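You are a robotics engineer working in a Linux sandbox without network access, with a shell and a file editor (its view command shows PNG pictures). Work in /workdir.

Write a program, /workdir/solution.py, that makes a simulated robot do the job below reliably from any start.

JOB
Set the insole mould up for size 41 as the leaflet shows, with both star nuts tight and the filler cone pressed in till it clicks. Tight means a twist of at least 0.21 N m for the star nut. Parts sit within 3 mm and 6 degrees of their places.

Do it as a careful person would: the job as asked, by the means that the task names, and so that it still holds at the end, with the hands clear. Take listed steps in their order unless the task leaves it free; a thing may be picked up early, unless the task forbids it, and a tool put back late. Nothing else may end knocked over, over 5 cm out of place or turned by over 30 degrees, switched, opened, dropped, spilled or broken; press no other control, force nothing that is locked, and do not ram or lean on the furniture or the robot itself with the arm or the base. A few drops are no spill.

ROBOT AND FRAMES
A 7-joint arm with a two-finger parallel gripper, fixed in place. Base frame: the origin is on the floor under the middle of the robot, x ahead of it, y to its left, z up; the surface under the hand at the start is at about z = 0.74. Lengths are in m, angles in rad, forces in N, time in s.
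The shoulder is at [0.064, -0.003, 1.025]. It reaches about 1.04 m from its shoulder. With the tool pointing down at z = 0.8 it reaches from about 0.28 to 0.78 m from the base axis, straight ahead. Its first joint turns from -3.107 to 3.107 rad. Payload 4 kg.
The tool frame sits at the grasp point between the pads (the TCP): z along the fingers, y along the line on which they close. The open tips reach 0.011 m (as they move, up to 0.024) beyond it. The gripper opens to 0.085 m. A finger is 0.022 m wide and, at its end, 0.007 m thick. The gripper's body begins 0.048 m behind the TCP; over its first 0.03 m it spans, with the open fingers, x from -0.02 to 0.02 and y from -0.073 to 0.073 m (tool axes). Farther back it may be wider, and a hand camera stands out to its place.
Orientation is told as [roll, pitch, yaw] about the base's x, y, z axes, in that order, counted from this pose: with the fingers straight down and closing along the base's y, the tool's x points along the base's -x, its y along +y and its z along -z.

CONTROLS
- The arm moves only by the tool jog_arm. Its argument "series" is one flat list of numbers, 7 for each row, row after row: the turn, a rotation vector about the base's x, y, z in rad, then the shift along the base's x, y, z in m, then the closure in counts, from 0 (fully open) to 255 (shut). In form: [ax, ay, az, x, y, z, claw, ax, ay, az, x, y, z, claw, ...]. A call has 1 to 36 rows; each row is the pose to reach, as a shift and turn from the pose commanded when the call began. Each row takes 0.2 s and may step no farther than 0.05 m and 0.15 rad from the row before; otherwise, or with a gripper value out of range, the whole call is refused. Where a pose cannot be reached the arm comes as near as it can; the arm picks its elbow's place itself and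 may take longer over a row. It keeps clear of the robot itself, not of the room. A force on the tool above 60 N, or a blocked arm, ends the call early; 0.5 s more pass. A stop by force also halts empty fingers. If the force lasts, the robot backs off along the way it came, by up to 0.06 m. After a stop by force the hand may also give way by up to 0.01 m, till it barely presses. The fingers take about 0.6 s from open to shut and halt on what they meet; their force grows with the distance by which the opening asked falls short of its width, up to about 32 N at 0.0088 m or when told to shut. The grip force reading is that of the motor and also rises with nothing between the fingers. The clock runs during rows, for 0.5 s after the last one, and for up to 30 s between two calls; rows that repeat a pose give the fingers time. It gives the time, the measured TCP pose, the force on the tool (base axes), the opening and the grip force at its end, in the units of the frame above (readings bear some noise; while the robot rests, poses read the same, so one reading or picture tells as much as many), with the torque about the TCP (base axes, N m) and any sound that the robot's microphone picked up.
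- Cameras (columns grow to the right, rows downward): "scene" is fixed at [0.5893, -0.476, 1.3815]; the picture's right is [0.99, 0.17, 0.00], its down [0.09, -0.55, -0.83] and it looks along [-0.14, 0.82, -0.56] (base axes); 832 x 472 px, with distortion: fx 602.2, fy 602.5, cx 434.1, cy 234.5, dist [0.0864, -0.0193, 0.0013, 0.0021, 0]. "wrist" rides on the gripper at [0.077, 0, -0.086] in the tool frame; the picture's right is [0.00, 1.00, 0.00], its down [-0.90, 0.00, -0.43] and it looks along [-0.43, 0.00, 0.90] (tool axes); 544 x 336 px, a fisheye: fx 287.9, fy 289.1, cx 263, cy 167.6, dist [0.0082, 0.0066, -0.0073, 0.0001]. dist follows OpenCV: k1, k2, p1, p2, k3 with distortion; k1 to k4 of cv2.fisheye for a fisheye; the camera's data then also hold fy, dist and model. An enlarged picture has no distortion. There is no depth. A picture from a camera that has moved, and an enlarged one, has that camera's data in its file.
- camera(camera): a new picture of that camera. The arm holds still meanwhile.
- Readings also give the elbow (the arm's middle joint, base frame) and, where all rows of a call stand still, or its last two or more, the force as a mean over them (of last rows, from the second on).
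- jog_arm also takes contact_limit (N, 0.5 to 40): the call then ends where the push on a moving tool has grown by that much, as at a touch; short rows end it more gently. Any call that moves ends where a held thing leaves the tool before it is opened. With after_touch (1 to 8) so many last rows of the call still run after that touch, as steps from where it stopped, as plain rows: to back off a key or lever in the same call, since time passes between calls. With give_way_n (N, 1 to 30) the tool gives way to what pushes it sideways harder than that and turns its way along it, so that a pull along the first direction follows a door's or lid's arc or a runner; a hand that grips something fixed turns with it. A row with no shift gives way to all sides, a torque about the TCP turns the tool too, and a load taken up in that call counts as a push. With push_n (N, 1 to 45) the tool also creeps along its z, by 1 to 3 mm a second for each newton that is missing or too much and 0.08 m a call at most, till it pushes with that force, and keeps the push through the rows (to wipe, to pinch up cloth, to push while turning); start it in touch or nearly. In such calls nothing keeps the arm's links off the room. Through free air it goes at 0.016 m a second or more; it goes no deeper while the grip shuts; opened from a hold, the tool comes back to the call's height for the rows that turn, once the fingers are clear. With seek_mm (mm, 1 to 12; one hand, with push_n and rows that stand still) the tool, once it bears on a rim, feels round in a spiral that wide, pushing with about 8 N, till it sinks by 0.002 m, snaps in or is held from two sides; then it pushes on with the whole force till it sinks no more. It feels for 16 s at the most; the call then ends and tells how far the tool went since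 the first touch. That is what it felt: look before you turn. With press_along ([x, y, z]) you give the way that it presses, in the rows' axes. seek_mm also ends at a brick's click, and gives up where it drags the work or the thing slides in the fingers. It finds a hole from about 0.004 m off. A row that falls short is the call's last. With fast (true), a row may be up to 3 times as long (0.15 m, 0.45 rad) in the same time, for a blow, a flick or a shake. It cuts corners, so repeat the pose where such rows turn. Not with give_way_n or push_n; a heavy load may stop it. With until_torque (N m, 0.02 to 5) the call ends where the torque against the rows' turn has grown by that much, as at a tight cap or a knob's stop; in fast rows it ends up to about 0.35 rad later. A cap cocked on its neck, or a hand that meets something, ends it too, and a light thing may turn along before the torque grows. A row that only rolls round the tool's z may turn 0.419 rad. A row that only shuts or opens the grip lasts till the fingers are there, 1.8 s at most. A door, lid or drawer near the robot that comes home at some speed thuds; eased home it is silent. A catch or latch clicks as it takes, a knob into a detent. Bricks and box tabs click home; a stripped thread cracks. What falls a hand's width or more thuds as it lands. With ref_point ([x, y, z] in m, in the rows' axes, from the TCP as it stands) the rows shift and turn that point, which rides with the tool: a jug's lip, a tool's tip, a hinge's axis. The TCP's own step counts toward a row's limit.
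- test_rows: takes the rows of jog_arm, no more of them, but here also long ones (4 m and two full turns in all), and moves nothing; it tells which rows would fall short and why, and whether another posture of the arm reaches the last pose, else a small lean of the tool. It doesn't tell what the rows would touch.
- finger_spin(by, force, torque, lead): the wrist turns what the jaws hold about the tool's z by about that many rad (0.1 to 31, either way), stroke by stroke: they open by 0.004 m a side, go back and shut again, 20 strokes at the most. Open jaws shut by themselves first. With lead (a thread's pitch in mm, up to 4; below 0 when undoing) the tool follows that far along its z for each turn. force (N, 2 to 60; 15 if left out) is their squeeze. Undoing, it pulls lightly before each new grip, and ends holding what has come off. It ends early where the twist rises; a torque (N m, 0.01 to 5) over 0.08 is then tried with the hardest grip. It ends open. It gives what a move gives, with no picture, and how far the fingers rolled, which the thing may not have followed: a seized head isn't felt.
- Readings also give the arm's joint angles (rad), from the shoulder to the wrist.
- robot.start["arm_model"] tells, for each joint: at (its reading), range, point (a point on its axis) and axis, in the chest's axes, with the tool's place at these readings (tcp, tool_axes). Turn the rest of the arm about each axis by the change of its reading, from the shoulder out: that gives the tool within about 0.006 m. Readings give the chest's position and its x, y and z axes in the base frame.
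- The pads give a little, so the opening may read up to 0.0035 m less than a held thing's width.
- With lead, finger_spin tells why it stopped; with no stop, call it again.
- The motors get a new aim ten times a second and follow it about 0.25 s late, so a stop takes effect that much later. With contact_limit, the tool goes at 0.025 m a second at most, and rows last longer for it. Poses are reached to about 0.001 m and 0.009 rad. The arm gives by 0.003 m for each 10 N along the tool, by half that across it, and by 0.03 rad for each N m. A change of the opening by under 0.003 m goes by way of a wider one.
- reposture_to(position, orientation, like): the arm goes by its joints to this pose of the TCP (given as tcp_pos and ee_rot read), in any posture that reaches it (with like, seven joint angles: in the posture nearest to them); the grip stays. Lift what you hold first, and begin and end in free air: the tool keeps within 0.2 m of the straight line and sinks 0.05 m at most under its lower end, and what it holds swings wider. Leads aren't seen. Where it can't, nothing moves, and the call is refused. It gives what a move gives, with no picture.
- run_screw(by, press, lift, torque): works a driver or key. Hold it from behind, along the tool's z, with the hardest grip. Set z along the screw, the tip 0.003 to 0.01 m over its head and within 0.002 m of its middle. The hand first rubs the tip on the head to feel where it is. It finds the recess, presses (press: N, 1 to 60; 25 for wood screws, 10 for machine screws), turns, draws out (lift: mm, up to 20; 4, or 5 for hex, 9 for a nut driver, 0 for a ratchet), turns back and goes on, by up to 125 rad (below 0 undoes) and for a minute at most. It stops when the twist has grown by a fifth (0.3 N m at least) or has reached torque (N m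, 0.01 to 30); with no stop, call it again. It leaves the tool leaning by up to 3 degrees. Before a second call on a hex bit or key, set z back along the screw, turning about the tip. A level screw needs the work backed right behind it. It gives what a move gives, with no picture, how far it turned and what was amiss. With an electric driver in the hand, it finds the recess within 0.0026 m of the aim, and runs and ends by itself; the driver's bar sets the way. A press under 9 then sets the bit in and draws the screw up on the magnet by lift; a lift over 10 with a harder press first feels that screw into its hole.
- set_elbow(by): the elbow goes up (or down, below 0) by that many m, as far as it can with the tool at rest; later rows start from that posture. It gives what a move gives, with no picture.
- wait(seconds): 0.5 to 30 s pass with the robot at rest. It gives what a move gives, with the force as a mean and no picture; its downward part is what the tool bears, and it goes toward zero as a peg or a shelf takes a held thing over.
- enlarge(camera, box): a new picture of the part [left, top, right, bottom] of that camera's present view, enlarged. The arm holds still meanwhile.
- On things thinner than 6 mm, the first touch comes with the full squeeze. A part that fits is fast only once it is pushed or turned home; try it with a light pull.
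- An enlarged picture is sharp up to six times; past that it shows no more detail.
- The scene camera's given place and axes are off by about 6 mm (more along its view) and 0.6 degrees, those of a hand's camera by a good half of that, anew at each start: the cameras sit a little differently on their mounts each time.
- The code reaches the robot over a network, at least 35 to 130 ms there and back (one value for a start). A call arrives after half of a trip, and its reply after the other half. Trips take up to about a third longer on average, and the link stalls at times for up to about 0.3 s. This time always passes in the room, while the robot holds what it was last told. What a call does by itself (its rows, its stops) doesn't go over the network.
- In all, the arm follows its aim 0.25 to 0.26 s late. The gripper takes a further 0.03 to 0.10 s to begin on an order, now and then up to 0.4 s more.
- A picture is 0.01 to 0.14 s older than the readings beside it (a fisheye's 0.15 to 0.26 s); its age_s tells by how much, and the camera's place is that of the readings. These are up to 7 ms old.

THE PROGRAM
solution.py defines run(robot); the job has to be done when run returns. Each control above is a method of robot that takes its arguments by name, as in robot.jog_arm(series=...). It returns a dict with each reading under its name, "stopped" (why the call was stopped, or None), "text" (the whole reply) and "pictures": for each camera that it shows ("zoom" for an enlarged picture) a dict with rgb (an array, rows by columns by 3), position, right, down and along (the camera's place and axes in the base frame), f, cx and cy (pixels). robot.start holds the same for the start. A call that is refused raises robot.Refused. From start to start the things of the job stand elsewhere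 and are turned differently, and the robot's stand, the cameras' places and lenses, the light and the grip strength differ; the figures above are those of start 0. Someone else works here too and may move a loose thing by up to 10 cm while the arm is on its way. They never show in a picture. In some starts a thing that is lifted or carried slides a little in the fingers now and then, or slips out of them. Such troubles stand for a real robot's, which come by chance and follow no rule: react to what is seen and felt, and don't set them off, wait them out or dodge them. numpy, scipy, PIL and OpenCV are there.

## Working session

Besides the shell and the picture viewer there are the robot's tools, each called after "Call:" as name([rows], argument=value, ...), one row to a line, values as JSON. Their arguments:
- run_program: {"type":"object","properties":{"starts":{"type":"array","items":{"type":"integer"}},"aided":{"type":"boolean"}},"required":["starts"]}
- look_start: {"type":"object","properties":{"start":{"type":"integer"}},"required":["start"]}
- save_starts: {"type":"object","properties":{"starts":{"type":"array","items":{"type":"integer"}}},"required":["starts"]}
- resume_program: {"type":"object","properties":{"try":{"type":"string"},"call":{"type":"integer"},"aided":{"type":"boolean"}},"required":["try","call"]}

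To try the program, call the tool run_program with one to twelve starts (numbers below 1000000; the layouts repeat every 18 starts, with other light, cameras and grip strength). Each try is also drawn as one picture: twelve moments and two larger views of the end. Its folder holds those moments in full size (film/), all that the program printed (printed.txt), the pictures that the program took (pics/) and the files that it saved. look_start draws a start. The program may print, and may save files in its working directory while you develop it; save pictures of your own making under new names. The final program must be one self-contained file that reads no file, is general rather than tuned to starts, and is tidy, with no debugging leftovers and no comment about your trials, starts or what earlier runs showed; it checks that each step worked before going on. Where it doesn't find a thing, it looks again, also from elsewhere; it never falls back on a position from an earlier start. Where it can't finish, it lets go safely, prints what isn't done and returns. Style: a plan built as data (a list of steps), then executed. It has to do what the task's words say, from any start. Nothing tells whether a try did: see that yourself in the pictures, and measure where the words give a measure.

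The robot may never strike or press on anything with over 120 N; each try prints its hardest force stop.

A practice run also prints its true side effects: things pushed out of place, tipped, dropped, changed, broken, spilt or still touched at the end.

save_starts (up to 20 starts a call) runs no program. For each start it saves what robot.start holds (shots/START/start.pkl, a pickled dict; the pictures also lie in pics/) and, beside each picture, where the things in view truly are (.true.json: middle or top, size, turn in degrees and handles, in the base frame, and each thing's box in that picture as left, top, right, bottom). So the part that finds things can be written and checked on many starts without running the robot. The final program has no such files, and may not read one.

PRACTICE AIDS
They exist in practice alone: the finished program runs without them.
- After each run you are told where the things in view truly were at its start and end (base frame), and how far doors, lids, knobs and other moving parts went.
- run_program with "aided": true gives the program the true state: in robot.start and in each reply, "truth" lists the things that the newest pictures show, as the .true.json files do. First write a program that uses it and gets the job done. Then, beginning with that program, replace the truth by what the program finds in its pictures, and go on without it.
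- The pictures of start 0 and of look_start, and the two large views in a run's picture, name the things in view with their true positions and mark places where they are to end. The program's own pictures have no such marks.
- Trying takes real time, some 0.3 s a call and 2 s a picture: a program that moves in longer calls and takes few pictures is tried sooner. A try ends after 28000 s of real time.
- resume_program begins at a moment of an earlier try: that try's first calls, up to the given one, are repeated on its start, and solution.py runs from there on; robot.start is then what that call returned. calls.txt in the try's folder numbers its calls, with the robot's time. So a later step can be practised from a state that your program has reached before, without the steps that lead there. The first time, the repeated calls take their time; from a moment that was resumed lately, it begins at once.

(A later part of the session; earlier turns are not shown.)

```bash
cd /workdir; cat src/30_arm.py src/40_camera.py
```

```text
# ---------------------------------------------------------------- hand and arm

HAND_DOWN = np.diag([-1.0, 1.0, -1.0])
FULL_OPENING = 85 * MM
OPENING_BY_COUNTS = ((0, 40, 80, 120, 160, 200, 240, 255),
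                     (85.2, 72.5, 58.2, 45.3, 31.5, 18.2, 5.1, 0.0))
SHUT = 255


def counts(opening):
    claw, width = OPENING_BY_COUNTS
    return float(np.interp(-opening / MM, -np.array(width), claw))


def tip_reach(opening):
    """How far the finger tips stand beyond the TCP."""
    return np.sqrt((57.5 * MM) ** 2 - (opening / 2 - 5.5 * MM) ** 2) - 33 * MM


def hand_down(yaw):
    return turn(Z * yaw) @ HAND_DOWN


def loft(low, high, step):
    """Points on the skin of a body between two rectangles (x0, x1, y0, y1, z), given in mm."""
    low, high = np.array(low, float), np.array(high, float)
    points = []
    for share in np.linspace(0, 1, 2 + int(abs(high[4] - low[4]) / step)):
        x0, x1, y0, y1, z = low + (high - low) * share
        xs = np.linspace(x0, x1, 2 + int((x1 - x0) / step))
        ys = np.linspace(y0, y1, 2 + int((y1 - y0) / step))
        points += [(x, y, z) for x in xs for y in ys if share == 0 or x in (x0, x1) or y in (y0, y1)]
    return np.array(points) * MM


@lru_cache(maxsize=None)
def finger_pieces(opening_mm):
    """Convex pieces of the fingers as points in the tool frame, each with the room (mm) that it should keep."""
    pad, tip = opening_mm / 2, tip_reach(opening_mm * MM) / MM
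    knuckle = 62 + 11 * opening_mm / 85
    finger = [(loft((-11, 11, pad, pad + 7, tip), (-11, 11, pad, pad + 7, tip - 38), 6), 0),
              (loft((-7.5, 7.5, pad + 8, pad + 12, tip - 6), (-8, 8, pad + 8, pad + 14, tip - 38), 8), 0),
              (loft((-14, 14, pad, pad + 14, tip - 38), (-18, 18, pad, pad + 30, tip - 48), 9), 2),
              (loft((-18, 18, pad, pad + 31, tip - 52), (-19, 19, 20, knuckle, tip - 92), 12), 3)]
    return finger + [(points * (1, -1, 1), room) for points, room in finger]


@lru_cache(maxsize=None)
def hand_skin(opening_mm):
    """Points on the whole hand in the tool frame, and the room that each should keep."""
    pieces = list(finger_pieces(opening_mm))
    pieces += [(loft((-56, -30, -17, 17, -82), (-56, -30, -17, 17, -122), 14), 8),
               (loft((64, 92, -16, 16, -80), (45, 100, -16, 16, -115), 14), 8),
               (loft((40, 78, -43, 43, -136), (40, 78, -43, 43, -172), 22), 8)]
    ring = outline(*circle(46 * MM), 18 * MM)[0]
    pieces += [(at_height(ring * (0.85 if z > -140 else 1), z * MM), 8) for z in range(-100, -350, -30)]
    return (np.vstack([points for points, _ in pieces]),
            np.concatenate([np.full(len(points), room * MM) for points, room in pieces]))


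class Reach:
    """What the arm can reach with its elbow up."""

    def __init__(self, start):
        model = start["arm_model"]
        points = np.array(model["point"]) + start["chest position"]
        self.shoulder = np.array([points[0, 0], points[0, 1], points[1, 2]])
        self.upper = length(points[3] - points[1])
        self.fore = length(points[5] - points[3])
        self.hand = length(np.array(model["tcp"]) + start["chest position"] - points[5])

    def azimuth(self, point):
        return heading(point - self.shoulder)

    def radius(self, point):
        return length((point - self.shoulder)[:2])

    def spare(self, tool):
        """How much farther the wrist could go out."""
        wrist = tool[:3, 3] - self.hand * tool[:3, 2] - self.shoulder
        return self.upper + self.fore - 8 * MM - length(wrist)

    def joints(self, tool):
        """The seven joint angles for a pose within reach."""
        axis = tool[:3, 2]
        wrist = tool[:3, 3] - self.hand * axis - self.shoulder
        span, out = length(wrist), unit(wrist)
        along = min((span ** 2 + self.upper ** 2 - self.fore ** 2) / (2 * span), self.upper)
        elbow = along * out + np.sqrt(self.upper ** 2 - along ** 2) * unit(Z - out[2] * out)
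        forearm, left = unit(wrist - elbow), level(heading(wrist) + np.pi / 2)
        hinge = unit(cross(forearm, axis))
        return np.array([heading(wrist), angle_about(Z, elbow, left), 0, angle_between(elbow, forearm),
                         angle_about(left, hinge, -forearm), angle_between(forearm, axis),
                         angle_about(-hinge, tool[:3, 1], -axis)])

    def slack(self, tool):
        """About the angle by which the tightest joint is inside its useful range."""
        spare = 12 * self.spare(tool)
        if spare <= 0:
            return spare
        _, _, _, fold, twist, bend, roll = self.joints(tool)
        return min(spare, 2.4 - fold, 1.7 - abs(twist), 1.98 - bend, bend - 0.3, 2.92 - abs(roll))

    def split(self, tool):
        """A pose as azimuth, radius, height, roll and lean, which blend without passing a joint's end."""
        azimuth = self.azimuth(tool[:3, 3])
        local = turn(-Z * azimuth) @ tool[:3, :3]
        lean = turn_onto(-Z, local[:, 2])
        roll = heading(-(lean.T @ local)[:, 0]) % (2 * np.pi)
        return np.r_[azimuth, self.radius(tool[:3, 3]), tool[2, 3], roll, rotvec(lean)[:2]]

    def join(self, azimuth, radius, height, roll, lean_side, lean_in):
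        position = self.shoulder * (1, 1, 0) + radius * level(azimuth) + height * Z
        return pose(position, turn(Z * azimuth) @ turn([lean_side, lean_in, 0]) @ hand_down(roll))

    def arc(self, start, end, step):
        a, b = self.split(start), self.split(end)
        span = np.abs(b - a)
        travel = length([span[0] * max(a[1], b[1]), span[1], span[2]])
        count = int(1 + max(travel / step, (abs(b[0] - a[0] + b[3] - a[3]) + length(span[4:])) / (3.2 * step)))
        return [self.join(*(a + (b - a) * k / count)) for k in range(1, count + 1)]


def line(start, end, step):
    shift, swing = end[:3, 3] - start[:3, 3], rotvec(end @ inverse(start))
    count = int(1 + max(length(shift) / step, length(swing) / 0.12))
    return [pose(start[:3, 3] + shift * k / count, turn(swing * k / count) @ start[:3, :3])
            for k in range(1, count + 1)]


class Arm:
    """The robot's controls, with poses in place of rows."""

    def __init__(self, robot):
        self.robot = robot
        self.claw = 0.0
        self.note(robot.start)
        self.aim = self.tool

    def note(self, reply):
        self.reply = reply
        self.tool = pose(reply["tcp_pos"], Rotation.from_euler("xyz", reply["ee_rot"]).as_matrix() @ HAND_DOWN)
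        self.width = reply["width"]
        self.force = np.array(reply["contact_force"])
        return reply

    @property
    def position(self):
        return self.tool[:3, 3]

    def rows(self, rows, **options):
        series = [float(value) for row in rows for value in row]
        return self.note(self.robot.jog_arm(series=series, **options))

    def follow(self, path, rest=0, **options):
        """Go through the poses; tells whether the arm got to the last one."""
        path = list(path) + [path[-1]] * rest
        while path:
            rows = []
            while path and len(rows) < 36:
                swing = rotvec(path[0] @ inverse(self.aim))
                if rows and length(swing) > 2.8:
                    break
                last = path.pop(0)
                rows.append([*swing, *(last[:3, 3] - self.aim[:3, 3]), self.claw])
            reply = self.rows(rows, **options)
            if reply["stopped"] or "out of reach" in reply["text"]:
                self.aim = self.tool
                return False
            self.aim = last
        return True

    def straight(self, target, step=20 * MM, rest=0, **options):
        return self.follow(line(self.aim, target, step), rest, **options)

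    def shift(self, offset, step=20 * MM, rest=0, **options):
        return self.straight(shifted(self.aim, offset), step, rest, **options)

    def reposture(self, target, joints):
        orientation = Rotation.from_matrix(target[:3, :3] @ HAND_DOWN).as_euler("xyz")
        self.note(self.robot.reposture_to(position=target[:3, 3].tolist(), orientation=orientation.tolist(),
                                          like=joints.tolist()))
        self.wait()
        self.aim = self.tool

    def grip(self, claw):
        self.claw = claw
        self.rows([[0] * 6 + [claw]])

    def open_to(self, opening):
        if abs(counts(opening) - self.claw) > 1:
            self.grip(counts(opening))

    def wait(self, seconds=0.5):
        return self.note(self.robot.wait(seconds=seconds))


# ---------------------------------------------------------------- pictures

def camera_frame(picture):
    u, _, vt = np.linalg.svd(np.c_[picture["right"], picture["down"], picture["along"]])
    return pose(picture["position"], u @ vt)


class Mount:
    """How the camera truly sits, relative to where it is said to sit, and how it renders grey."""

    def __init__(self):
        self.offsets = np.zeros(6)
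        self.grey = np.zeros(3, np.float32)

    @property
    def error(self):
        return pose(self.offsets[:3], turn(self.offsets[3:]))

    def balance(self, views):
        """Take the colour cast and the exposure from the green bench top."""
        tones = np.vstack([view.raw_tones[::3, ::3].reshape(-1, 3) for view in views])
        tones = tones[(tones[:, 0] + tones[:, 1] < -0.2) & (tones[:, 0] < 0)]
        if len(tones) < 500:
            raise GiveUp("the bench is not in sight")
        bench = np.median(tones, axis=0)
        bench = np.median(tones[np.linalg.norm(tones[:, :2] - bench[:2], axis=1) < 0.08], axis=0)
        self.grey = np.float32(bench - (*BENCH_CAST, 0))


class View:
    """A picture with its camera's geometry."""

    def __init__(self, picture, mount, tool=None, opening=FULL_OPENING):
        self.rgb = np.asarray(picture["rgb"])
        self.stated = camera_frame(picture)
        self.mount, self.tool, self.opening = mount, tool, opening
        self.focal = np.array([picture["f"], picture.get("fy", picture["f"])])
        self.centre = np.array([picture["cx"], picture["cy"]])
        self.model = picture.get("model")
        self.dist = np.array(picture.get("dist", np.zeros(5)), float)
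        self.size = np.array(self.rgb.shape[1::-1])

    @property
    def frame(self):
        return self.stated @ self.mount.error

    @property
    def eye(self):
        return self.frame[:3, 3]

    def pixels(self, local):
        """Pixels of points given in the camera's own frame."""
        xy, z, k = local[..., :2], local[..., 2:], self.dist
        if self.model == "fisheye":
            radius = np.linalg.norm(xy, axis=-1, keepdims=True) + 1e-12
            angle = np.minimum(np.arctan2(radius, z), 1.4)
            xy = xy / radius * angle * (1 + np.polyval(np.r_[k[3::-1], 0], angle ** 2))
        else:
            xy = np.clip(xy / np.maximum(z, 1e-3), -2.5, 2.5)
            if self.model:
                square = np.minimum((xy ** 2).sum(-1, keepdims=True), 2)
                xy = xy * (1 + k[0] * square + k[1] * square ** 2)
        return self.centre + self.focal * xy

    def project(self, points):
        return self.pixels(carry(inverse(self.frame), points))

    def rays(self, pixels):
        goal = (np.asarray(pixels, float) - self.centre) / self.focal
        guess = goal.copy()
        for _ in range(6):
            if self.model == "fisheye":
                angle = np.linalg.norm(guess, axis=-1, keepdims=True)
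                local = np.concatenate([unit(guess) * np.sin(angle), np.cos(angle)], -1)
            else:
                local = np.concatenate([guess, np.ones_like(guess[..., :1])], -1)
            guess = guess + goal - (self.pixels(local) - self.centre) / self.focal
        return unit(local) @ self.frame[:3, :3].T

    def on_level(self, pixels, z):
        rays = self.rays(pixels)
        return self.eye + rays * (z - self.eye[2]) / np.minimum(rays[..., 2:], -1e-3)

    def scale(self, point):
        """Pixels for each metre at that point."""
        return self.focal[0] / length(point - self.eye)

    def inside(self, pixels, border=0):
        return ((pixels >= border) & (pixels <= self.size - 1 - border)).all(-1)

    def sample(self, image, pixels):
        pixels = np.asarray(pixels, np.float32)
        grid = pixels if pixels.ndim == 3 else pixels.reshape(-1, 1, 2)
        values = cv2.remap(image, grid, None, cv2.INTER_LINEAR)
        return values.reshape(pixels.shape[:-1] + image.shape[2:])

    @cached_property
    def raw_tones(self):
        """Redness, blueness and brightness on a log scale, so that shade leaves the first two alone."""
        red, green, blue = np.log(cv2.GaussianBlur(np.float32(self.rgb), (0, 0), 0.6) + 10).transpose(2, 0, 1)
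        return np.dstack([red - green, blue - green, (red + green + blue) / 3])

    def tones(self, blur=0.0):
        tones = self.raw_tones - self.mount.grey
        return cv2.GaussianBlur(tones, (0, 0), blur) if blur > 0.4 else tones

    def cover(self, clouds, margin):
        """A mask of what lies behind each of these convex clouds of points."""
        mask = np.zeros(self.rgb.shape[:2], np.uint8)
        for cloud in clouds:
            cloud = cloud[(cloud - self.eye) @ self.frame[:3, 2] > 5 * MM]
            if len(cloud) > 2:
                hull = cv2.convexHull(np.int32(np.round(self.project(cloud))))
                cv2.fillConvexPoly(mask, hull, 1)
                cv2.polylines(mask, [hull], True, 1, 1 + int(2 * margin * self.focal[0]))
        return mask

    def open_area(self, things=(), margin=0.02):
        """A mask of the pixels that neither the fingers nor these things hide."""
        fingers = [carry(self.tool, points) for points, _ in finger_pieces(round(self.opening / MM))]
        return np.float32(1 - self.cover(fingers + [thing.skin for thing in things], margin))


class Chart:
    """Views laid flat on one level of the room."""

    def __init__(self, views, centre, half, cell, hiding=(), margin=0.02):
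        self.cell, self.middle = cell, round(half / cell)
        steps = np.arange(-self.middle, self.middle + 1) * cell
        self.points = centre + np.stack(np.broadcast_arrays(steps[:, None], steps[None], 0.0), -1)
        self.layers = []
        for view in views:
            pixels = view.project(self.points)
            steep = ramp(unit(view.eye - self.points)[..., 2], 0.4, 0.9) ** 2
            weight = view.sample(view.open_area(hiding, margin), pixels) * view.inside(pixels, 1) * steep
            self.layers.append((view.sample(view.tones(0.4 * cell * view.scale(centre)), pixels), np.float32(weight)))

    @cached_property
    def weight(self):
        return sum(weight for _, weight in self.layers)

    @cached_property
    def work_top(self):
        """How much each cell looks like the bench, a board or the mould."""
        return np.maximum(self.share(lambda tones: np.maximum.reduce([test(tones) for test in (BENCH_GREEN, WOOD, PALE)])), 0)

    def share(self, colour):
        """How much each cell is of that colour: from -1 to 1, and 0 where nothing was seen."""
        return np.float32(sum((2 * colour(tones) - 1) * weight for tones, weight in self.layers) / (self.weight + 0.02))

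    def sweep(self, maps, offsets, weights, half):
        """The weighted sum of each map at its offset, for every cell within half of the middle."""
        span = round(half / self.cell)
        total = np.zeros((2 * span + 1,) * 2, np.float32)
        corners = np.clip(np.int32(np.round(offsets[:, :2] / self.cell)) + self.middle - span, 0, 2 * (self.middle - span))
        for image, (i, j), weight in zip(maps, corners, np.float32(weights)):
            total += weight * image[i:i + len(total), j:j + len(total)]
        return total

    def peaks(self, scores, apart):
        """Score, place and index of each of a sweep's summits, the highest first."""
        summits = np.argwhere((scores > 0) & (scores >= ndimage.maximum_filter(scores, 1 + 2 * round(apart / self.cell))))
        found = [(float(scores[i, j]), self.place(scores, (i, j)), (i, j)) for i, j in summits]
        return sorted(found, key=lambda peak: -peak[0])

    def place(self, scores, index):
        i, j = np.array(index) + self.middle - len(scores) // 2
        return self.points[i, j]
```

```bash
cd /workdir; cat src/50_vision.py src/60_bench.py
```

```text
# ---------------------------------------------------------------- fitting shapes to pictures

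TONE_WEIGHTS = np.float32([1, 1, 0.6])
RESTING = np.array([20 * MM, 20 * MM, 0, 0, 0, 15 * DEG])
MOUNT_PLAY = np.array([3 * MM, 3 * MM, 6 * MM, 0.4 * DEG, 0.4 * DEG, 0.4 * DEG])


def edge_search(view, area, points, across, roles, reach):
    """For each model edge: how far across it the picture's edge lies, and how plain that is (0 to 1)."""
    pixels = view.project(points)
    step = view.project(points + across * reach / 10) - pixels
    stride = np.linalg.norm(step, axis=1)
    softness = max(1.0, 1.6 * view.focal[0] / 1700)
    line_pixels = pixels[:, None] + np.arange(-12, 13)[:, None] * step[:, None]
    profile = view.sample(view.tones(max(0.8 * np.median(stride), 0.6 * softness)), line_pixels)
    change = (profile[:, 4:] - profile[:, :-4]) * np.maximum(1, 0.9 * softness / stride)[:, None, None]
    contrast = np.linalg.norm(change * TONE_WEIGHTS, axis=2)
    contrast *= np.select([roles[:, None] == DARK_INSIDE, roles[:, None] == LIGHT_INSIDE],
                          [change[..., 2] > 0, change[..., 2] < 0.02], 1)
    inner = contrast[:, 1:-1]
    peaks = (inner >= contrast[:, :-2]) & (inner > contrast[:, 2:])
    best = (peaks * np.sqrt(inner) * np.exp(-(np.arange(-9, 10) / 12) ** 2)).argmax(1)
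    rows = np.arange(len(points))
    before, top, after = (contrast[rows, best + k] for k in range(3))
    offset = (best - 9 + np.clip(0.5 * (after - before) / (2 * top - before - after + 1e-6), -1, 1)) * reach / 10
    usable = view.sample(area, line_pixels[:, [6, 18]]).min(1) > 0.5
    return offset, ramp(top, 0.02, 0.1) * peaks[rows, best], usable


def fit(kind, frame, views, play, reaches, axes=np.eye(3), hiding=(), floor=0.0, slop=0.3 * MM, calibrate=False):
    """Move a shape, within its play along and about the axes, onto its edges in the views.

    Gives the pose and the share of the edges that is found there.
    """
    mount = views[0].mount
    areas = [view.open_area(hiding, 0.008) for view in views]
    play = np.r_[play, MOUNT_PLAY * calibrate] + 1e-9
    state = np.r_[np.zeros(6), mount.offsets]
    moved = frame
    for reach in (*reaches, None):
        slopes, gaps, weights, support = [], [], [], []
        for view, area in zip(views, areas):
            points, across, roles = kind.edges(moved, view.eye)
            grain = max(slop, 0.6 / view.scale(moved[:3, 3]))
            span = max(reach or 0, 4 * grain)
            offset, plain, usable = edge_search(view, area, points, across, roles, span)
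            usable &= points[:, 2] > floor
            support.extend((plain * ramp(abs(offset), 2.5 * grain, 1.2 * grain))[usable])
            camera = view.frame[:3, :3]
            slope = np.c_[across @ axes, np.cross(points - moved[:3, 3], across) @ axes,
                          -across @ camera, -np.cross(points - view.eye, across) @ camera]
            slopes.append(slope[usable] / (span / 4))
            gaps.append(offset[usable] / (span / 4))
            weights.append(plain[usable])
        if reach is None:
            return moved, float(sum(support) / max(len(support), 20))
        slope, gap, weight = np.vstack(slopes) * play, np.concatenate(gaps), np.concatenate(weights)
        known = np.where(play > 1e-8, state / play, 0)
        change = np.zeros(12)
        for width in (4, 2, 1, 1):
            trust = 0.3 * weight / (1 + ((gap - slope @ change) / width) ** 2) ** 2
            change = np.linalg.solve((slope.T * trust) @ slope + np.eye(12), slope.T @ (trust * gap) - known)
        state = state + change * play
        moved = pose(frame[:3, 3] + axes @ state[:3], turn(axes @ state[3:6]) @ frame[:3, :3])
        if calibrate:
            mount.offsets = state[6:]


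def colour_match(kind, frame, view):
    """How well the shape's border parts its colour from the surroundings, from 0 to 1."""
    if kind.colour is None:
        return 1.0
    points, across, roles = kind.edges(frame, view.eye)
    points, across, tones = points[roles == BORDER], across[roles == BORDER], view.tones()
    inner, outer = (kind.colour(view.sample(tones, view.project(points + across * gap))) for gap in (-2 * MM, 2 * MM))
    return float(np.clip(inner.mean() - 0.7 * outer.mean(), 0, 1))


def stances(kind, rests):
    for down, period in rests:
        for yaw in range(0, period or 1, 10):
            yield turn(Z * yaw * DEG) @ turn_onto(down, -Z)


def search_shape(kind, view, frames, half, floor=0.0, keep=4):
    """Try each pose within half of its place; gives the few that match the picture best."""
    centre = frames[0][:3, 3]
    chart = Chart([view], centre, half + 1.2 * kind.radius + 6 * MM, max(0.7 * MM, 1 / view.scale(centre)))
    tones, weight = chart.layers[0]
    seen = cv2.erode(np.float32(weight > 0), np.ones((7, 7)))
    slopes = [ndimage.gaussian_filter(tones * TONE_WEIGHTS, (1, 1, 0), order=order) for order in ((1, 0, 0), (0, 1, 0))]
    edge_maps = []
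    for angle in np.arange(8) * np.pi / 8:
        along, aside = (np.linalg.norm(slopes[0] * np.cos(a) + slopes[1] * np.sin(a), axis=2) for a in (angle, angle + np.pi / 2))
        edge_maps.append(seen * np.maximum(along - aside, 0) / (along + 0.025))
    colour_map = chart.share(kind.colour) / 2 if kind.colour else None
    results = []
    for frame in frames:
        points, across, roles = kind.edges(frame, view.eye)
        points, across, roles = (array[points[:, 2] > floor] for array in (points, across, roles))
        flat = view.eye + (points - view.eye) * (centre[2] - view.eye[2]) / (points[:, 2:] - view.eye[2]) - frame[:3, 3] * (1, 1, 0)
        sectors = np.int32(np.round(np.arctan2(across[:, 1], across[:, 0]) * 8 / np.pi)) % 8
        scores = chart.sweep([edge_maps[k] for k in sectors], flat, np.full(len(flat), 1 / (len(flat) + 12)), half)
        if kind.colour:
            rim, out = flat[roles == BORDER][::2], across[roles == BORDER][::2] * 2 * MM
            signs = np.repeat([1, -1], len(rim)) / len(rim)
            scores += 0.6 * chart.sweep(itertools.repeat(colour_map), np.vstack([rim - out, rim + out]), signs, half)
        place = chart.place(scores, np.unravel_index(scores.argmax(), scores.shape))
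        results.append((scores.max(), pose((*place[:2], frame[2, 3]), frame[:3, :3])))
    return [frame for _, frame in sorted(results, key=lambda result: -result[0])[:keep]]


# ---------------------------------------------------------------- finding things on the bench

BENCH_MIDDLE = np.array([0.42, 0.4, 0.0])


def border_test(shape, z, gap, colour):
    """Samples (colour, z, points, weights) that tell a patch of a colour from its surroundings; sizes in mm."""
    points, normals = outline(*shape, step=np.ptp(shape[0], axis=0).sum() / 16)
    signs = np.repeat([1, -1], len(points)) / len(points)
    return colour, z, np.vstack([points - gap * normals, points + gap * normals]), signs


def leaflet_test():
    tests = [(PALE, 0, [(x, y) for y in (10, -14) for x in range(-190, 191, 38)], np.repeat([1, -1], 11) / 22)]
    for z in (30, 90):
        tests.append((PALE, z, [(x, z / np.tan(62 * DEG)) for x in (-200, -100, 0, 100, 200, -225, 225)],
                      np.array([2, 1, 1, 1, 2, -3, -3]) / 24))
    return tests


PATTERNS = {
    LEAFLET: leaflet_test(),
    MOULD: [border_test(rectangle(310, 144, 8), MOULD_TOP, 8, PALE),
            (DARK_GREY, CAVITY_FLOOR, [HEEL_AT, ARCH_AT, PLUG_AT, BALL_AT, TOE_AT], np.full(5, 0.1))],
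    PARTS_BOARD: [border_test(rectangle(190, 290, 8), 15, 8, WOOD)],
    LID_BOARD: [border_test(rectangle(240, 310, 8), 7, 8, not_green)],
    PLATE: [border_test(rectangle(66, 22, 3), 55, 7, BLACK)],
}


def search_pattern(kind, views, hiding, keep=3):
    """Level poses at which a large thing's pattern of colours shows, the likeliest first."""
    cell = 3 * MM if kind is PLATE else 5 * MM
    charts = {z: Chart(views, BENCH_MIDDLE + Z * (BENCH_Z + z * MM), 0.62 if kind is PLATE else 0.74, cell, hiding)
              for _, z, _, _ in PATTERNS[kind]}
    tests = [(charts[z], charts[z].share(colour), at_height(np.array(points) * MM, 0), weights)
             for colour, z, points, weights in PATTERNS[kind]]
    yaws = np.arange(0, 360, 3) * DEG if kind in (LEAFLET, MOULD) else np.arange(0, 180, 6 if kind is PLATE else 3) * DEG
    best, best_yaw = -np.inf, 0
    for yaw in yaws:
        scores = sum(chart.sweep(itertools.repeat(image), points @ turn(Z * yaw).T, weights, 0.52)
                     for chart, image, points, weights in tests)
        best, best_yaw = np.maximum(scores, best), np.where(scores > best, yaw, best_yaw)
    return [flat_pose(*place[:2], BENCH_Z, best_yaw[index]) for _, place, index in tests[0][0].peaks(best, 40 * MM)[:keep]]


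def find_fixture(kind, views, hiding=()):
    """The large thing of that kind, fitted to the views; None if it does not show."""
    stance = LEAFLET_STANCE if kind is LEAFLET else np.eye(4)
    results = []
    for frame in search_pattern(kind, views, hiding):
        for flip in (0, np.pi)[:1 if kind is LEAFLET else 2]:
            start = frame @ flat_pose(0, 0, 0, flip) @ stance
            found, support = fit(kind, start, views, RESTING, np.array([14, 10, 6, 4]) * MM, hiding=hiding, slop=1.2 * MM)
            results.append((support, found))
    quality, frame = max(results, key=lambda result: result[0], default=(0, None))
    if DEBUG: print('   ', kind.name, np.array([r[0] for r in results]))
    return Thing(kind, frame) if quality > 0.45 else None


def colour_spots(kind, chart):
    """Places where a patch of a small part's colour and size lies on the work top, the likeliest first."""
    reach = round((kind.radius + 14 * MM) / chart.cell)
    distance = np.hypot(*np.mgrid[-reach:reach + 1, -reach:reach + 1]) * chart.cell
    disc, ring = (np.float32(mask / mask.sum()) for mask in
                  (distance < 0.5 * kind.radius, (distance > kind.radius + 5 * MM) & (distance < reach * chart.cell)))
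    patch = np.where(chart.weight > 0.05, (chart.share(kind.colour) + 1) / 2, 0)
    scores = (cv2.filter2D(patch, -1, disc) - cv2.filter2D(patch, -1, ring)) * (0.3 + 0.7 * ramp(cv2.filter2D(chart.work_top, -1, ring), 0.2, 0.7))
    return [(score, place) for score, place, _ in chart.peaks(scores, 22 * MM) if score > 0.15]
```

```bash
cd /workdir; for f in lib t1 t2 t3 t4 t5 m0 m1 m2 m3 m4 mont; do echo "#### $f"; cat dev/$f.py; done; cat shots/0/pics/*wrist*.true.json | head -60; ls shots/0 shots/0/pics
```

```text
#### lib
import glob,pickle,json,sys,time
DEBUG=0
src=''.join(open(f).read() for f in sorted(glob.glob('/workdir/src/*.py')))
exec(compile(src,'solution_all','exec'))
open('/tmp/solution_all.py','w').write(src)
np.set_printoptions(precision=2,suppress=True,linewidth=200)
LOGS={int(f.split('start')[1].split('/')[0]):f for f in sorted(glob.glob('/workdir/runs/01[23]_start*/log.pkl'))}
def load(n): return pickle.load(open(LOGS[n],'rb'))
def truth(n):
    T={}
    for k in (n,n%18,n%18+18):
        for f in glob.glob(f'/workdir/shots/{k}/pics/*.true.json'):
            for t in json.load(open(f))['things']: T.setdefault((t['name'],tuple(t['centre'][:2])),t)
    return list(T.values())
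def tframe(t): return flat_pose(*t['centre'],t['yaw']*DEG)
def ortho(v,frame,z,hx,hy,res):
    gx,gy=np.meshgrid(np.arange(-hx,hx+res/2,res),np.arange(hy,-hy-res/2,-res)); P=carry(frame,np.stack([gx,gy,gx*0],-1)); P[...,2]=z
    return v.sample(v.rgb,v.project(P))
def save(name,im): cv2.imwrite('/workdir/dev/v/'+name,np.ascontiguousarray(im[...,::-1]) if im.ndim==3 else im)
def grid(ims,cols):
    H=max(i.shape[0] for i in ims); W=max(i.shape[1] for i in ims); ims=[cv2.copyMakeBorder(i,0,H-i.shape[0],0,W-i.shape[1],0) for i in ims]; ims+=[ims[0]*0]*(-len(ims)%cols)
    return np.vstack([np.hstack(ims[k:k+cols]) for k in range(0,len(ims),cols)])
#### t1
exec(open('/workdir/dev/lib.py').read())
KIND={'heel core':HEEL,'arch core':ARCH,'gold size plug':PLUG,'ball core':BALL,'toe core':TOE,'star nut':NUT,'filler cone':CONE,'clear mould plate':PLATE,'guide pin':PIN,'insole mould':MOULD,'mould parts board':PARTS_BOARD,'mould lid board':LID_BOARD}
def draw(v,kind,frame,im=None,floor=0):
    im=v.rgb.copy() if im is None else im
    P,A,R=kind.edges(frame,v.eye)
    for p,r,q in zip(v.project(P),R,P):
        if q[2]>floor: cv2.circle(im,(int(round(p[0])),int(round(p[1]))),2 if v.focal[0]>700 else 1 if v.focal[0]>300 else 0,[(0,255,255),(255,255,0),(255,0,255),(255,0,255)][r],-1)
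    return im
def label(im,t,size=400):
    im=cv2.resize(im,(size,int(size*im.shape[0]/im.shape[1])),interpolation=cv2.INTER_AREA); cv2.putText(im,t,(3,14),0,.45,(255,255,255),1); return im
def setup(n):
    L=load(n); m=Mount(); V=[View(p,m,T) for T,p in L['survey']]; m.balance(V)
    C=[(t,View(p,m,T)) for t,T,p in L['close']]
    t,v=[c for c in C if c[0]['name']=='insole mould'][0]
    F=tframe(t); F[2,3]=.74
    F,s=fit(MOULD,F,V+[v],RESTING,np.array([12,8,5,3,2,1,1])*MM,calibrate=True)
    return L,m,V,C,F,s,t
if __name__=='__main__':
  for n in LOGS:
    t0=time.time(); L,m,V,C,F,s,t=setup(n); print(n,m.offsets[:3]*1e3,m.offsets[3:]/DEG,s,(F[:2,3]-t['centre'][:2])*1e3,round(heading(F[:,0])/DEG-t['yaw'],2),round(time.time()-t0,1))
#### t2
exec(open('/workdir/dev/t1.py').read().split("if __name__")[0])
def resid(kind,F,V,names=None):
    """per piece: dx dy dz dr"""
    for j,mk in enumerate(kind.marks):
        K=Kind('',kind.solids,[mk],outlined=False); A=[];b=[];w=[]
        for v in V:
            try: P,a,R=K.edges(F,v.eye)
            except Exception: continue
            if len(P)<3: continue
            o,pl,u=edge_search(v,v.open_area(),P,a,R,1.5*MM); al=a@F[:3,:3]; loc=carry(inverse(F),P); out=mk.outward[[np.linalg.norm(mk.points-l,axis=1).argmin() for l in loc]]
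            A.append(np.c_[al,(al*out).sum(1)][u]); b.append(o[u]*1e3); w.append(pl[u])
        A,b,w=np.vstack(A),np.concatenate(b),np.concatenate(w); x=np.zeros(4)
        for k in range(6):
            W=w/(1+((b-A@x)/.2)**2); x=np.linalg.solve((A.T*W)@A+.01*np.eye(4),A.T@(W*b))
        print('  ',j,x,'mad %.2f'%np.median(abs(b-A@x)),len(b))
if __name__=='__main__':
  for f,F,sl in (('006_start12',flat_pose(.467,.359,.74,-45*DEG),slice(0,None)),('004_start16',flat_pose(.471,.425,.74,-42*DEG),slice(0,16))):
    L=pickle.load(open(f'runs/{f}/log.pkl','rb'))[sl]
    for fish in (0,1):
        m=Mount(); V=[View(p,m,pose(a,R)) for a,R,p in L if ('dist' in p)==fish]
        if not V: continue
        G,s=fit(MOULD,F,V,RESTING,np.array([12,8,5,3,2,1,1,1])*MM,calibrate=True)
        print(f,fish,m.offsets[:3]*1e3,m.offsets[3:]/DEG,s,G[:2,3]*1e3,heading(G[:,0])/DEG); resid(MOULD,G,V)
#### t3
exec(open('/workdir/dev/t1.py').read().split("if __name__")[0])
want=sys.argv[1].split(','); ims=[]; rng=np.random.default_rng(0)
for n in LOGS:
    L,m,V,C,F,s,t=setup(n)
    for t,v in C:
        K=KIND[t['name']]
        if not any(w in t['name'] for w in want): continue
        t0=time.time(); c=np.array(t['centre'])+np.r_[rng.uniform(-.008,.008,2),0]; z0=t['foot_top_z'][0]; floor=.758 if K is PIN else 0
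        fr=[pose((*c[:2],z0+K.height(R)),R) for R in stances(K,K.rests)]
        res=[]
        for G in search_shape(K,v,fr,.015,floor):
            G,s=fit(K,G,[v],RESTING if K is not PLATE else RESTING+[0,0,.002,.03,.03,0],np.array([3,2,1,1])*MM,floor=floor); res.append((s*(.3+.7*colour_match(K,G,v)),s,G))
        q,s,G=max(res,key=lambda r:r[0]); e=(G[:3,3]-t['centre'])*1e3; tilt=angle_between(G[:3,2],Z)/DEG
        other=max([r[0] for r in res if length(rotvec(r[2]@inverse(G)))>.5 and angle_between(r[2][:3,2],G[:3,2])>.5]+[0])
        txt=f"{n} q{q:.2f} s{s:.2f} o{other:.2f} t{tilt:.0f}/{t['tilt']} y{(heading(G[:,0])/DEG-t['yaw']+180)%360-180:.0f}"
        if len(sys.argv)>2: print(t['name'],txt,e,round(time.time()-t0,1))
        ims.append(label(draw(v,K,G,floor=floor),txt,266))
save('a.png',grid(ims,6))
#### t4
exec(open('/workdir/dev/t1.py').read().split("if __name__")[0])
DEBUG=len(sys.argv)>1
NAME={v:k for k,v in KIND.items()}; NAME[LEAFLET]='mould leaflet'
ims=[]
for n in LOGS:
    if len(sys.argv)>1 and str(n) not in sys.argv[1:]: continue
    t0=time.time(); L=load(n); m=Mount(); V=[View(p,m,T) for T,p in L['survey']]; m.balance(V); TT=truth(n); out=[]
    def err(K,p,yaw=None):
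        c=[t for t in TT if t['name']==NAME[K]]
        if not c: return '?'
        t=min(c,key=lambda t:length(p[:2]-t['centre'][:2])); return '%.0f'%(length(p[:2]-t['centre'][:2])*1e3)+('' if yaw is None else '/%.0f'%((yaw/DEG-t['yaw']+180)%360-180))
    found=[]
    for K in (LEAFLET,MOULD,PARTS_BOARD,LID_BOARD):
        th=find_fixture(K,V,found)
        if th: found.append(th); p=th.position if K is not LEAFLET else carry(th.frame@inverse(LEAFLET_STANCE),[0,.096,0]); out.append(K.name[:5]+' '+err(K,p,heading(th.frame[:,0])))
        else: out.append(K.name+' MISSING')
    out.append('plate '+','.join(err(PLATE,f[:3,3],heading(f[:,0])) for f in search_pattern(PLATE,V,found[:2],2)))
    ch=Chart(V,BENCH_MIDDLE+Z*.756,.56,2.5*MM,found[:1]); ch2=Chart(V,BENCH_MIDDLE+Z*.756,.56,2.5*MM,found[:2])
    for K in (HEEL,ARCH,PLUG,BALL,TOE,CONE,NUT):
        out.append(K.name.split()[-2 if K in(HEEL,ARCH,BALL,TOE,PLUG) else -1]+' '+','.join('%.1f@'%s+err(K,p) for s,p in colour_spots(K,ch2 if K is NUT else ch)[:4 if K is NUT else 2]))
    print(n,' | '.join(out),'%.1fs'%(time.time()-t0))
#### t5
exec(open('/workdir/dev/t2.py').read().split("if __name__")[0])
ims=[]
for n in (19,22,27,34):
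    L,m,V,C,F,s,t=setup(n); t=[t for t in truth(n) if 'parts board' in t['name']][0]; G=tframe(t); G[2,3]=.74
    G,s=fit(PARTS_BOARD,G,V,RESTING,np.array([8,5,3,2])*MM); print(s); im=ortho(V[0],G@flat_pose(0,0,0,np.pi/2),.758,.16,.1,.0008)
    for x in range(-100,101,50): cv2.line(im,(200+x*5//4,0),(200+x*5//4,250),(255,0,0),1)
    for y in range(-50,51,50): cv2.line(im,(0,125-y*5//4),(400,125-y*5//4),(255,0,0),1)
    ims.append(im)
for n in LOGS:
    L,m,V,C,F,s,t=setup(n); t,v=[c for c in C if 'plate' in c[0]['name']][0]; t0=time.time()
    G0=search_pattern(PLATE,V,[Thing(MOULD,F)],1)[0]; res=[]
    for flip in (0,180):
        fr=[flat_pose(*G0[:2,3],.783,heading(G0[:,0])+(flip+d)*DEG) for d in range(-16,17,2)]
        G=search_shape(PLATE,v,fr,.02,keep=1)[0]
        G,s=fit(PLATE,G,[v],RESTING+[0,0,.008,.04,.04,0],np.array([4,3,2,1.5,1])*MM); res.append((s,G))
    s,G=max(res,key=lambda r:r[0]); txt=f"{n} {res[0][0]:.2f} {res[1][0]:.2f} t{angle_between(G[:3,2],Z)/DEG:.1f}/{t['tilt']} y{(heading(G[:,0])/DEG-t['yaw']+180)%360-180:.1f} {np.round((G[:3,3]-t['centre'])*1e3)}"
    ims.append(label(draw(v,PLATE,G),txt))
save('a.png',grid(ims,4))
#### m0

import pickle
np.set_printoptions(precision=1,suppress=True)
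class Dev:
    def __init__(s,robot):
        s.robot=robot; s.arm=Arm(robot); s.reach=Reach(pickle.load(open('/workdir/shots/9/start.pkl','rb')) if 'arm_model' not in robot.start else robot.start)
        s.truth=TRUTH; s.arm.claw=0 if s.arm.width>.08 else counts(s.arm.width)
        m=s.thing('insole mould'); s.M=flat_pose(*m['centre'][:2],0,m['yaw']*DEG); s.myaw=m['yaw']*DEG
    def thing(s,name,k=0): return [t for t in s.truth if t['name']==name][k]
    def say(s,tag):
        r=s.arm.reply; t=r['text']; extra=[l for l in t.split('\n') if not re.match(r'stopped|\s*(clock|tcp_pos|ee_rot|contact_force|moment|width|gripper_force|joint|elbow|chest)',l)]
        print(tag,'t%.0f'%r['clock'],carry(inverse(s.M),s.arm.position)*1e3,'F',s.arm.force,'w%.1f'%(s.arm.width*1e3),'g%.0f'%r['gripper_force'],str(r['stopped'])[:70],' | '.join(extra)[:400])
    def tool(s,p,yaw):
        """of the two hand turns, that with more slack"""
        return max((pose(p,hand_down(yaw+k*np.pi)) for k in (0,1)),key=lambda T:-abs(s.reach.split(T)[3]-np.pi))
    def go(s,T,high=.9):
        a=s.arm
        if a.position[2]<high-.005: a.shift(Z*(high-a.aim[2,3]),.03)
        H=T.copy(); H[2,3]=max(high,T[2,3]); a.follow(s.reach.arc(a.aim,H,.04)); a.straight(T,.03,rest=2); s.settle(T)
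    def settle(s,T):
        a=s.arm
        for k in range(3):
            e=T[:3,3]-a.position
            if length(e)<.6*MM: break
            a.shift(e,rest=2)
        print('  settle',k,(a.position-T[:3,3])*1e3,rotvec(a.tool@inverse(T))*1e3)
    def pic(s,box=(190,130,340,280)):
        s.robot.enlarge(camera='wrist',box=list(box))
    def begin(s):
        T=s.reach.join(45*DEG,.5,1.0,np.pi,0,0); s.arm.reposture(T,s.reach.joints(T))
    def pick(s,c,yaw,width,top,depth,R=None):
        a=s.arm; a.open_to(width+.014); z=top-depth+tip_reach(width)
        T=s.tool((c[0],c[1],z),yaw) if R is None else pose((c[0],c[1],z),R)
        s.go(shifted(T,Z*.03)); a.straight(T,.01,rest=1); s.settle(T); s.say('at')
        a.grip(255); s.say('gripped'); a.shift(Z*.03,.01); s.say('lifted'); return T
#### m1
def run(robot):
    global TRUTH; TRUTH=robot.start['truth']
    d=Dev(robot); a=d.arm; d.begin()
    for name,spot,width,turned in (('heel core',(-96,0),28,0),('arch core',(-40,-3.6),21,0),('gold size plug',(14,-3),18,0),('toe core',(104,7),17,0),('ball core',(59,1),36,0)):
        t=d.thing(name); yaw=t['yaw']*DEG if 'heel' not in name and 'toe' not in name else d.myaw
        print(name,t['centre'],t['yaw'],t['tilt'])
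        T=d.pick(t['centre'],yaw,width*MM,t['foot_top_z'][1],7*MM); d.pic()
        p=carry(d.M,[spot[0]*MM,spot[1]*MM,T[2,3]-t['foot_top_z'][0]+.758])
        if 'arch' in name: G=pose(p,turn(Z*(d.myaw-yaw))@T[:3,:3])
        else: G=d.tool(p,d.myaw)
        print('  slack',d.reach.slack(G))
        d.go(shifted(G,Z*.005)); d.say('over'); d.pic()
        a.shift(-Z*.014,.003,contact_limit=3); d.say('touch')
        a.rows([[0]*6+[255]]*3,push_n=10,seek_mm=4); d.say('seek'); a.aim=a.tool; d.pic()
        a.open_to((width+8)*MM); d.say('open'); a.shift(Z*.04,.01,rest=2); d.pic((150,60,390,300))
#### m2
import json
def run(robot):
    global TRUTH; TRUTH=json.load(open('/workdir/shots/9/pics/000_scene.true.json'))['things']
    d=Dev(robot); a=d.arm
    for k,spot in enumerate(((-132.5,-50.5),(132.5,-50.5))):
        t=d.thing('guide pin',k); print('pin',t['centre'])
        T=d.pick(t['centre'],d.myaw,10*MM,t['foot_top_z'][1],14*MM); d.pic()
        p=carry(d.M,[spot[0]*MM,spot[1]*MM,T[2,3]-t['foot_top_z'][0]+.768]); G=d.tool(p,d.myaw)
        d.go(shifted(G,Z*.005)); d.say('over'); d.pic()
        a.shift(-Z*.035,.004,contact_limit=3); d.say('touch')
        a.rows([[0]*6+[255]]*3,push_n=10,seek_mm=4); d.say('seek'); a.aim=a.tool; d.pic()
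        a.open_to(.02); d.say('open'); a.shift(Z*.04,.01,rest=2); d.pic((150,60,390,300))
    t=d.thing('clear mould plate'); yaw=t['yaw']*DEG
    T=d.pick(t['centre'],yaw,16*MM,t['foot_top_z'][1],24*MM); a.wait(1); d.say('weigh'); print(a.reply['moment']); robot.camera(camera='wrist')
    p=carry(d.M,[0,0,T[2,3]-t['foot_top_z'][0]+.794]); G=pose(p,turn(Z*(d.myaw-yaw))@T[:3,:3]); print(d.reach.slack(G))
    d.go(shifted(G,Z*.005)); d.say('over'); robot.camera(camera='wrist')
    a.shift(-Z*.035,.004,contact_limit=3); d.say('touch'); robot.camera(camera='wrist')
    a.rows([[0]*6+[255]]*3,push_n=10,seek_mm=4); d.say('seek'); a.aim=a.tool; robot.camera(camera='wrist')
    a.open_to(.03); d.say('open'); a.shift(Z*.1,.02,rest=2); robot.camera(camera='wrist'); robot.enlarge(camera='scene',box=[340,150,560,330])
#### m3
import json
def run(robot):
    global TRUTH; TRUTH=json.load(open('/workdir/shots/9/pics/000_scene.true.json'))['things']
    d=Dev(robot); a=d.arm
    for k,spot in enumerate(((0,-57),)):
        t=d.thing('star nut',k); print('nut',t['centre'],t['yaw'])
        T=d.pick(t['centre'],t['yaw']*DEG,28*MM,t['foot_top_z'][1],10*MM); d.pic()
        p=carry(d.M,[spot[0]*MM,spot[1]*MM,T[2,3]-t['foot_top_z'][0]+.794]); G=d.tool(p,d.myaw)
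        d.go(shifted(G,Z*.005)); d.say('over'); d.pic()
        a.shift(-Z*.025,.004,contact_limit=3); d.say('touch'); d.pic()
        for n in range(4):
            a.note(robot.finger_spin(by=25,lead=1.25,torque=.3)); d.say('spin'); print(a.reply['stopped'],a.reply['moment'],a.reply['joint angles'][-1],[k for k in a.reply]); d.pic()
            if a.reply['stopped']: break
        a.aim=a.tool; a.claw=counts(.04); a.shift(Z*.05,.01,rest=2); d.pic((150,60,390,300))
#### m4
import json
def run(robot):
    global TRUTH; TRUTH=json.load(open('/workdir/shots/9/pics/000_scene.true.json'))['things']
    d=Dev(robot); a=d.arm; np.set_printoptions(precision=2)
    # check the twist on the first nut
    a.shift(-Z*.05,.01,rest=2); a.grip(255); d.say('regrip'); a.wait(1); print(a.reply['moment'])
    for k in range(4):
        a.rows([[0,0,-.02*(i+1),0,0,0,255] for i in range(2)]+[[0,0,-.04,0,0,0,255]]*2); print(a.reply['moment'],a.reply['joint angles'][-1],a.width,a.reply['ee_rot'][2])
        if abs(a.reply['moment'][2])>.27: break
    a.aim=a.tool; a.open_to(.042); a.shift(Z*.05,.01)
    t=d.thing('filler cone'); print('cone',t['centre'],t['yaw'])
    T=d.pick(t['centre'],d.myaw,40*MM,t['foot_top_z'][1],14*MM); d.pic((170,90,360,280))
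    p=carry(d.M,[83.3*MM,-4*MM,T[2,3]-t['foot_top_z'][0]+.779]); G=d.tool(p,d.myaw)
    d.go(shifted(G,Z*.005)); d.say('over'); d.pic((170,90,360,280))
    a.shift(-Z*.025,.004,contact_limit=3); d.say('touch'); d.pic((170,90,360,280))
    for f in (6,10,15,20,26,32):
        a.rows([[0]*6+[255]]*8,push_n=f); d.say('push%d'%f); 
        if 'click' in a.reply['text']: print(a.reply['text'],list(a.reply)); break
    d.pic((170,90,360,280)); a.aim=a.tool; a.open_to(.054); d.say('open'); a.shift(Z*.05,.01,rest=2); d.pic((150,60,390,300)); robot.enlarge(camera='scene',box=[340,150,560,330])
#### mont
import sys,cv2,numpy as np,glob
# mont.py out cols size files...
out,cols,size=sys.argv[1],int(sys.argv[2]),int(sys.argv[3]); fs=sys.argv[4:]
ims=[]
for f in fs:
    i=cv2.imread(f); s=size/i.shape[1]; i=cv2.resize(i,None,fx=s,fy=s,interpolation=cv2.INTER_AREA if s<1 else cv2.INTER_CUBIC)
    lab='/'.join(f.replace('/pics','').replace('.png','').split('/')[-2:])
    cv2.putText(i,lab,(3,12),0,.4,(0,255,255),1); ims.append(i)
rows=[]
for k in range(0,len(ims),cols):
    r=ims[k:k+cols]; H=max(i.shape[0] for i in r)
    r=[cv2.copyMakeBorder(i,0,H-i.shape[0],0,size-i.shape[1],0) for i in r]
    r+= [np.zeros((H,size,3),np.uint8)]*(cols-len(r))
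    rows.append(np.hstack(r))
cv2.imwrite(out,np.vstack(rows))
{"time_s": 0.0, "things": [{"name": "insole mould", "centre": [0.426, 0.403, 0.767], "size": [0.31, 0.144, 0.054], "yaw": -72.0, "tilt": 0, "foot_top_z": [0.74, 0.794], "box": [191, 99, 402, 239]}, {"name": "heel core", "centre": [0.686, 0.071, 0.747], "size": [0.028, 0.028, 0.014], "yaw": 23.0, "tilt": 0, "foot_top_z": [0.74, 0.754]}, {"name": "arch core", "centre": [0.806, 0.274, 0.747], "size": [0.042, 0.021, 0.014], "yaw": 42.0, "tilt": 0, "foot_top_z": [0.74, 0.754], "box": [223, 314, 240, 327]}, {"name": "gold size plug", "centre": [0.607, 0.083, 0.765], "size": [0.026, 0.018, 0.014], "yaw": -45.0, "tilt": 0, "foot_top_z": [0.758, 0.772]}, {"name": "ball core", "centre": [0.582, 0.207, 0.765], "size": [0.02, 0.036, 0.014], "yaw": -45.0, "tilt": 0, "foot_top_z": [0.758, 0.772], "box": [177, 246, 197, 265]}, {"name": "toe core", "centre": [0.706, 0.247, 0.765], "size": [0.017, 0.017, 0.014], "yaw": -152.0, "tilt": 0, "foot_top_z": [0.758, 0.772], "box": [212, 294, 220, 304]}, {"name": "guide pin", "centre": [0.674, 0.306, 0.767], "size": [0.01, 0.01, 0.045], "yaw": 135.0, "tilt": 0, "foot_top_z": [0.745, 0.79], "box": [240, 286, 246, 302]}, {"name": "guide pin", "centre": [0.745, 0.235, 0.767], "size": [0.01, 0.01, 0.045], "yaw": 135.0, "tilt": 0, "foot_top_z": [0.745, 0.79], "box": [208, 306, 216, 321]}, {"name": "clear mould plate", "centre": [0.164, 0.685, 0.783], "size": [0.29, 0.136, 0.04], "yaw": 45.0, "tilt": 0, "foot_top_z": [0.763, 0.803], "box": [386, -98, 545, 124]}, {"name": "star nut", "centre": [0.179, 0.544, 0.758], "size": [0.032, 0.028, 0.019], "yaw": -87.0, "tilt": 0, "foot_top_z": [0.749, 0.768], "box": [396, 1, 424, 28]}, {"name": "star nut", "centre": [0.592, 0.476, 0.749], "size": [0.032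, 0.028, 0.019], "yaw": -64.0, "tilt": 0, "foot_top_z": [0.74, 0.759], "box": [325, 246, 344, 263]}, {"name": "filler cone", "centre": [0.805, 0.144, 0.764], "size": [0.04, 0.038, 0.049], "yaw": 7.0, "tilt": 0, "foot_top_z": [0.74, 0.789], "box": [165, 312, 185, 336]}, {"name": "grey size plug", "centre": [0.564, 0.126, 0.765], "size": [0.026, 0.018, 0.014], "yaw": -45.0, "tilt": 0, "foot_top_z": [0.758, 0.772]}]}shots/0:
pics
start.pkl

shots/0/pics:
000_scene.json
000_scene.png
000_scene.true.json
000_wrist.json
000_wrist.png
000_wrist.true.json
```

View /workdir/start0/pics/000_scene.png

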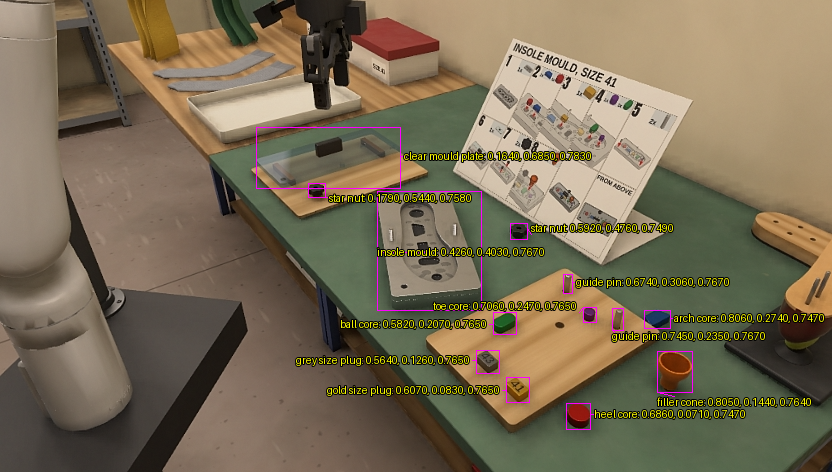

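```bash
cd /workdir; sed -i '1s/t2.py/t1.py/' dev/t5.py; time python3 dev/t5.py; cat dev/tab2.py; python3 dev/tab2.py | head -80
```

```text
0.8462258774561502
0.868705194188411
0.8629228459379714
0.8880884157368993
import json,numpy as np,pickle,glob
for s in range(18):
    T={}
    for n in (s,s+18):
        for t in json.load(open(f'shots/{n}/pics/000_scene.true.json'))['things']:
            T.setdefault((t['name'],tuple(t['centre'][:2])),t)
    out=[]
    for (n,_),t in T.items():
        if n in('insole mould','heel core','arch core','toe core','star nut','filler cone','clear mould plate','guide pin','gold size plug'):
            c=np.array(t['centre']); out.append(f"{n.split()[-1 if n in('star nut','filler cone','clear mould plate','guide pin','insole mould') else 0][:4]} {np.hypot(c[0]-.064,c[1]+.003)*100:.0f}"+(f"/{t['tilt']}" if t['tilt'] not in(0,180) else '')+(f"@{t['yaw']:.0f}" if 'mould' in n else ''))
    print(s,' '.join(out))
0 moul 54@-72 heel 63 arch 79 gold 55 toe 69 pin 68 pin 72 plat 70@45 nut 56 nut 71 cone 76
1 moul 50@-137 heel 63 arch 63 gold 47 toe 67 pin 61 pin 64 plat 73/3@-44 nut 57 nut 44 cone 70/75
2 moul 66@-32 heel 71 arch 58 gold 57 toe 63 pin 72 pin 75 plat 73@45 nut 53 nut 46 cone 81
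3 moul 66@137 heel 77 arch 44 gold 54 toe 58 pin 71 pin 73 plat 78@43 nut 63 nut 69 cone 73
4 moul 57@-56 heel 46 arch 62 gold 55 toe 78 pin 68 pin 72 plat 69@56 nut 73 nut 42 cone 79
5 moul 59@-45 heel 41 arch 72 gold 52 toe 71 pin 67 pin 70 plat 68@42 nut 46 nut 47 cone 74
6 moul 59@-56 heel 39 arch 67/90 gold 48 toe 40 pin 62 pin 65 plat 68@43 nut 68 nut 58 cone 40
7 moul 59@-45 heel 37 arch 51 gold 54 toe 47 pin 67 pin 71 plat 74@126 nut 45 nut 72 cone 62 pin 67
8 moul 58@-24 heel 71 arch 44 gold 58 toe 56 pin 68 pin 73 plat 59@45 nut 41 nut 60 cone 39
9 moul 56@-46 heel 47 arch 72 gold 44 toe 39 pin 59 pin 62 plat 69@42 nut 43 nut 50 cone 42
10 moul 59@-44 heel 73 arch 73 gold 54 toe 66 pin 66 pin 70 plat 73@119 nut 47 nut 54 cone 41
11 moul 55@-42 heel 38 arch 64 gold 52 toe 39 pin 65 pin 69 plat 62@43 nut 44 nut 37 cone 82
12 moul 54@-45 heel 41 arch 72 gold 53 toe 72 pin 63 pin 68 plat 63@35 nut 68 nut 68 cone 63
13 moul 58@-47 heel 71 arch 75 gold 57 toe 40 pin 69 pin 73 plat 65@39 nut 44 nut 56 cone 82/75
14 moul 57@-137 heel 38 arch 79 gold 55 toe 40 pin 68 pin 72 plat 68@45 nut 65 nut 60 cone 47
15 moul 56@59 heel 41/90 arch 47/90 gold 52 toe 66 pin 67 pin 70 plat 70@48 nut 75 nut 51 cone 53
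16 moul 59@-42 heel 74 arch 77 gold 55 toe 48 pin 68 pin 72 plat 68@49 nut 42 nut 47 cone 71
17 moul 57@-47 heel 72 arch 61 gold 56 toe 44 pin 69 pin 72 plat 62@141 nut 46 nut 46 cone 81
real	0m12.799s
user	0m12.890s
sys	0m0.292s
```

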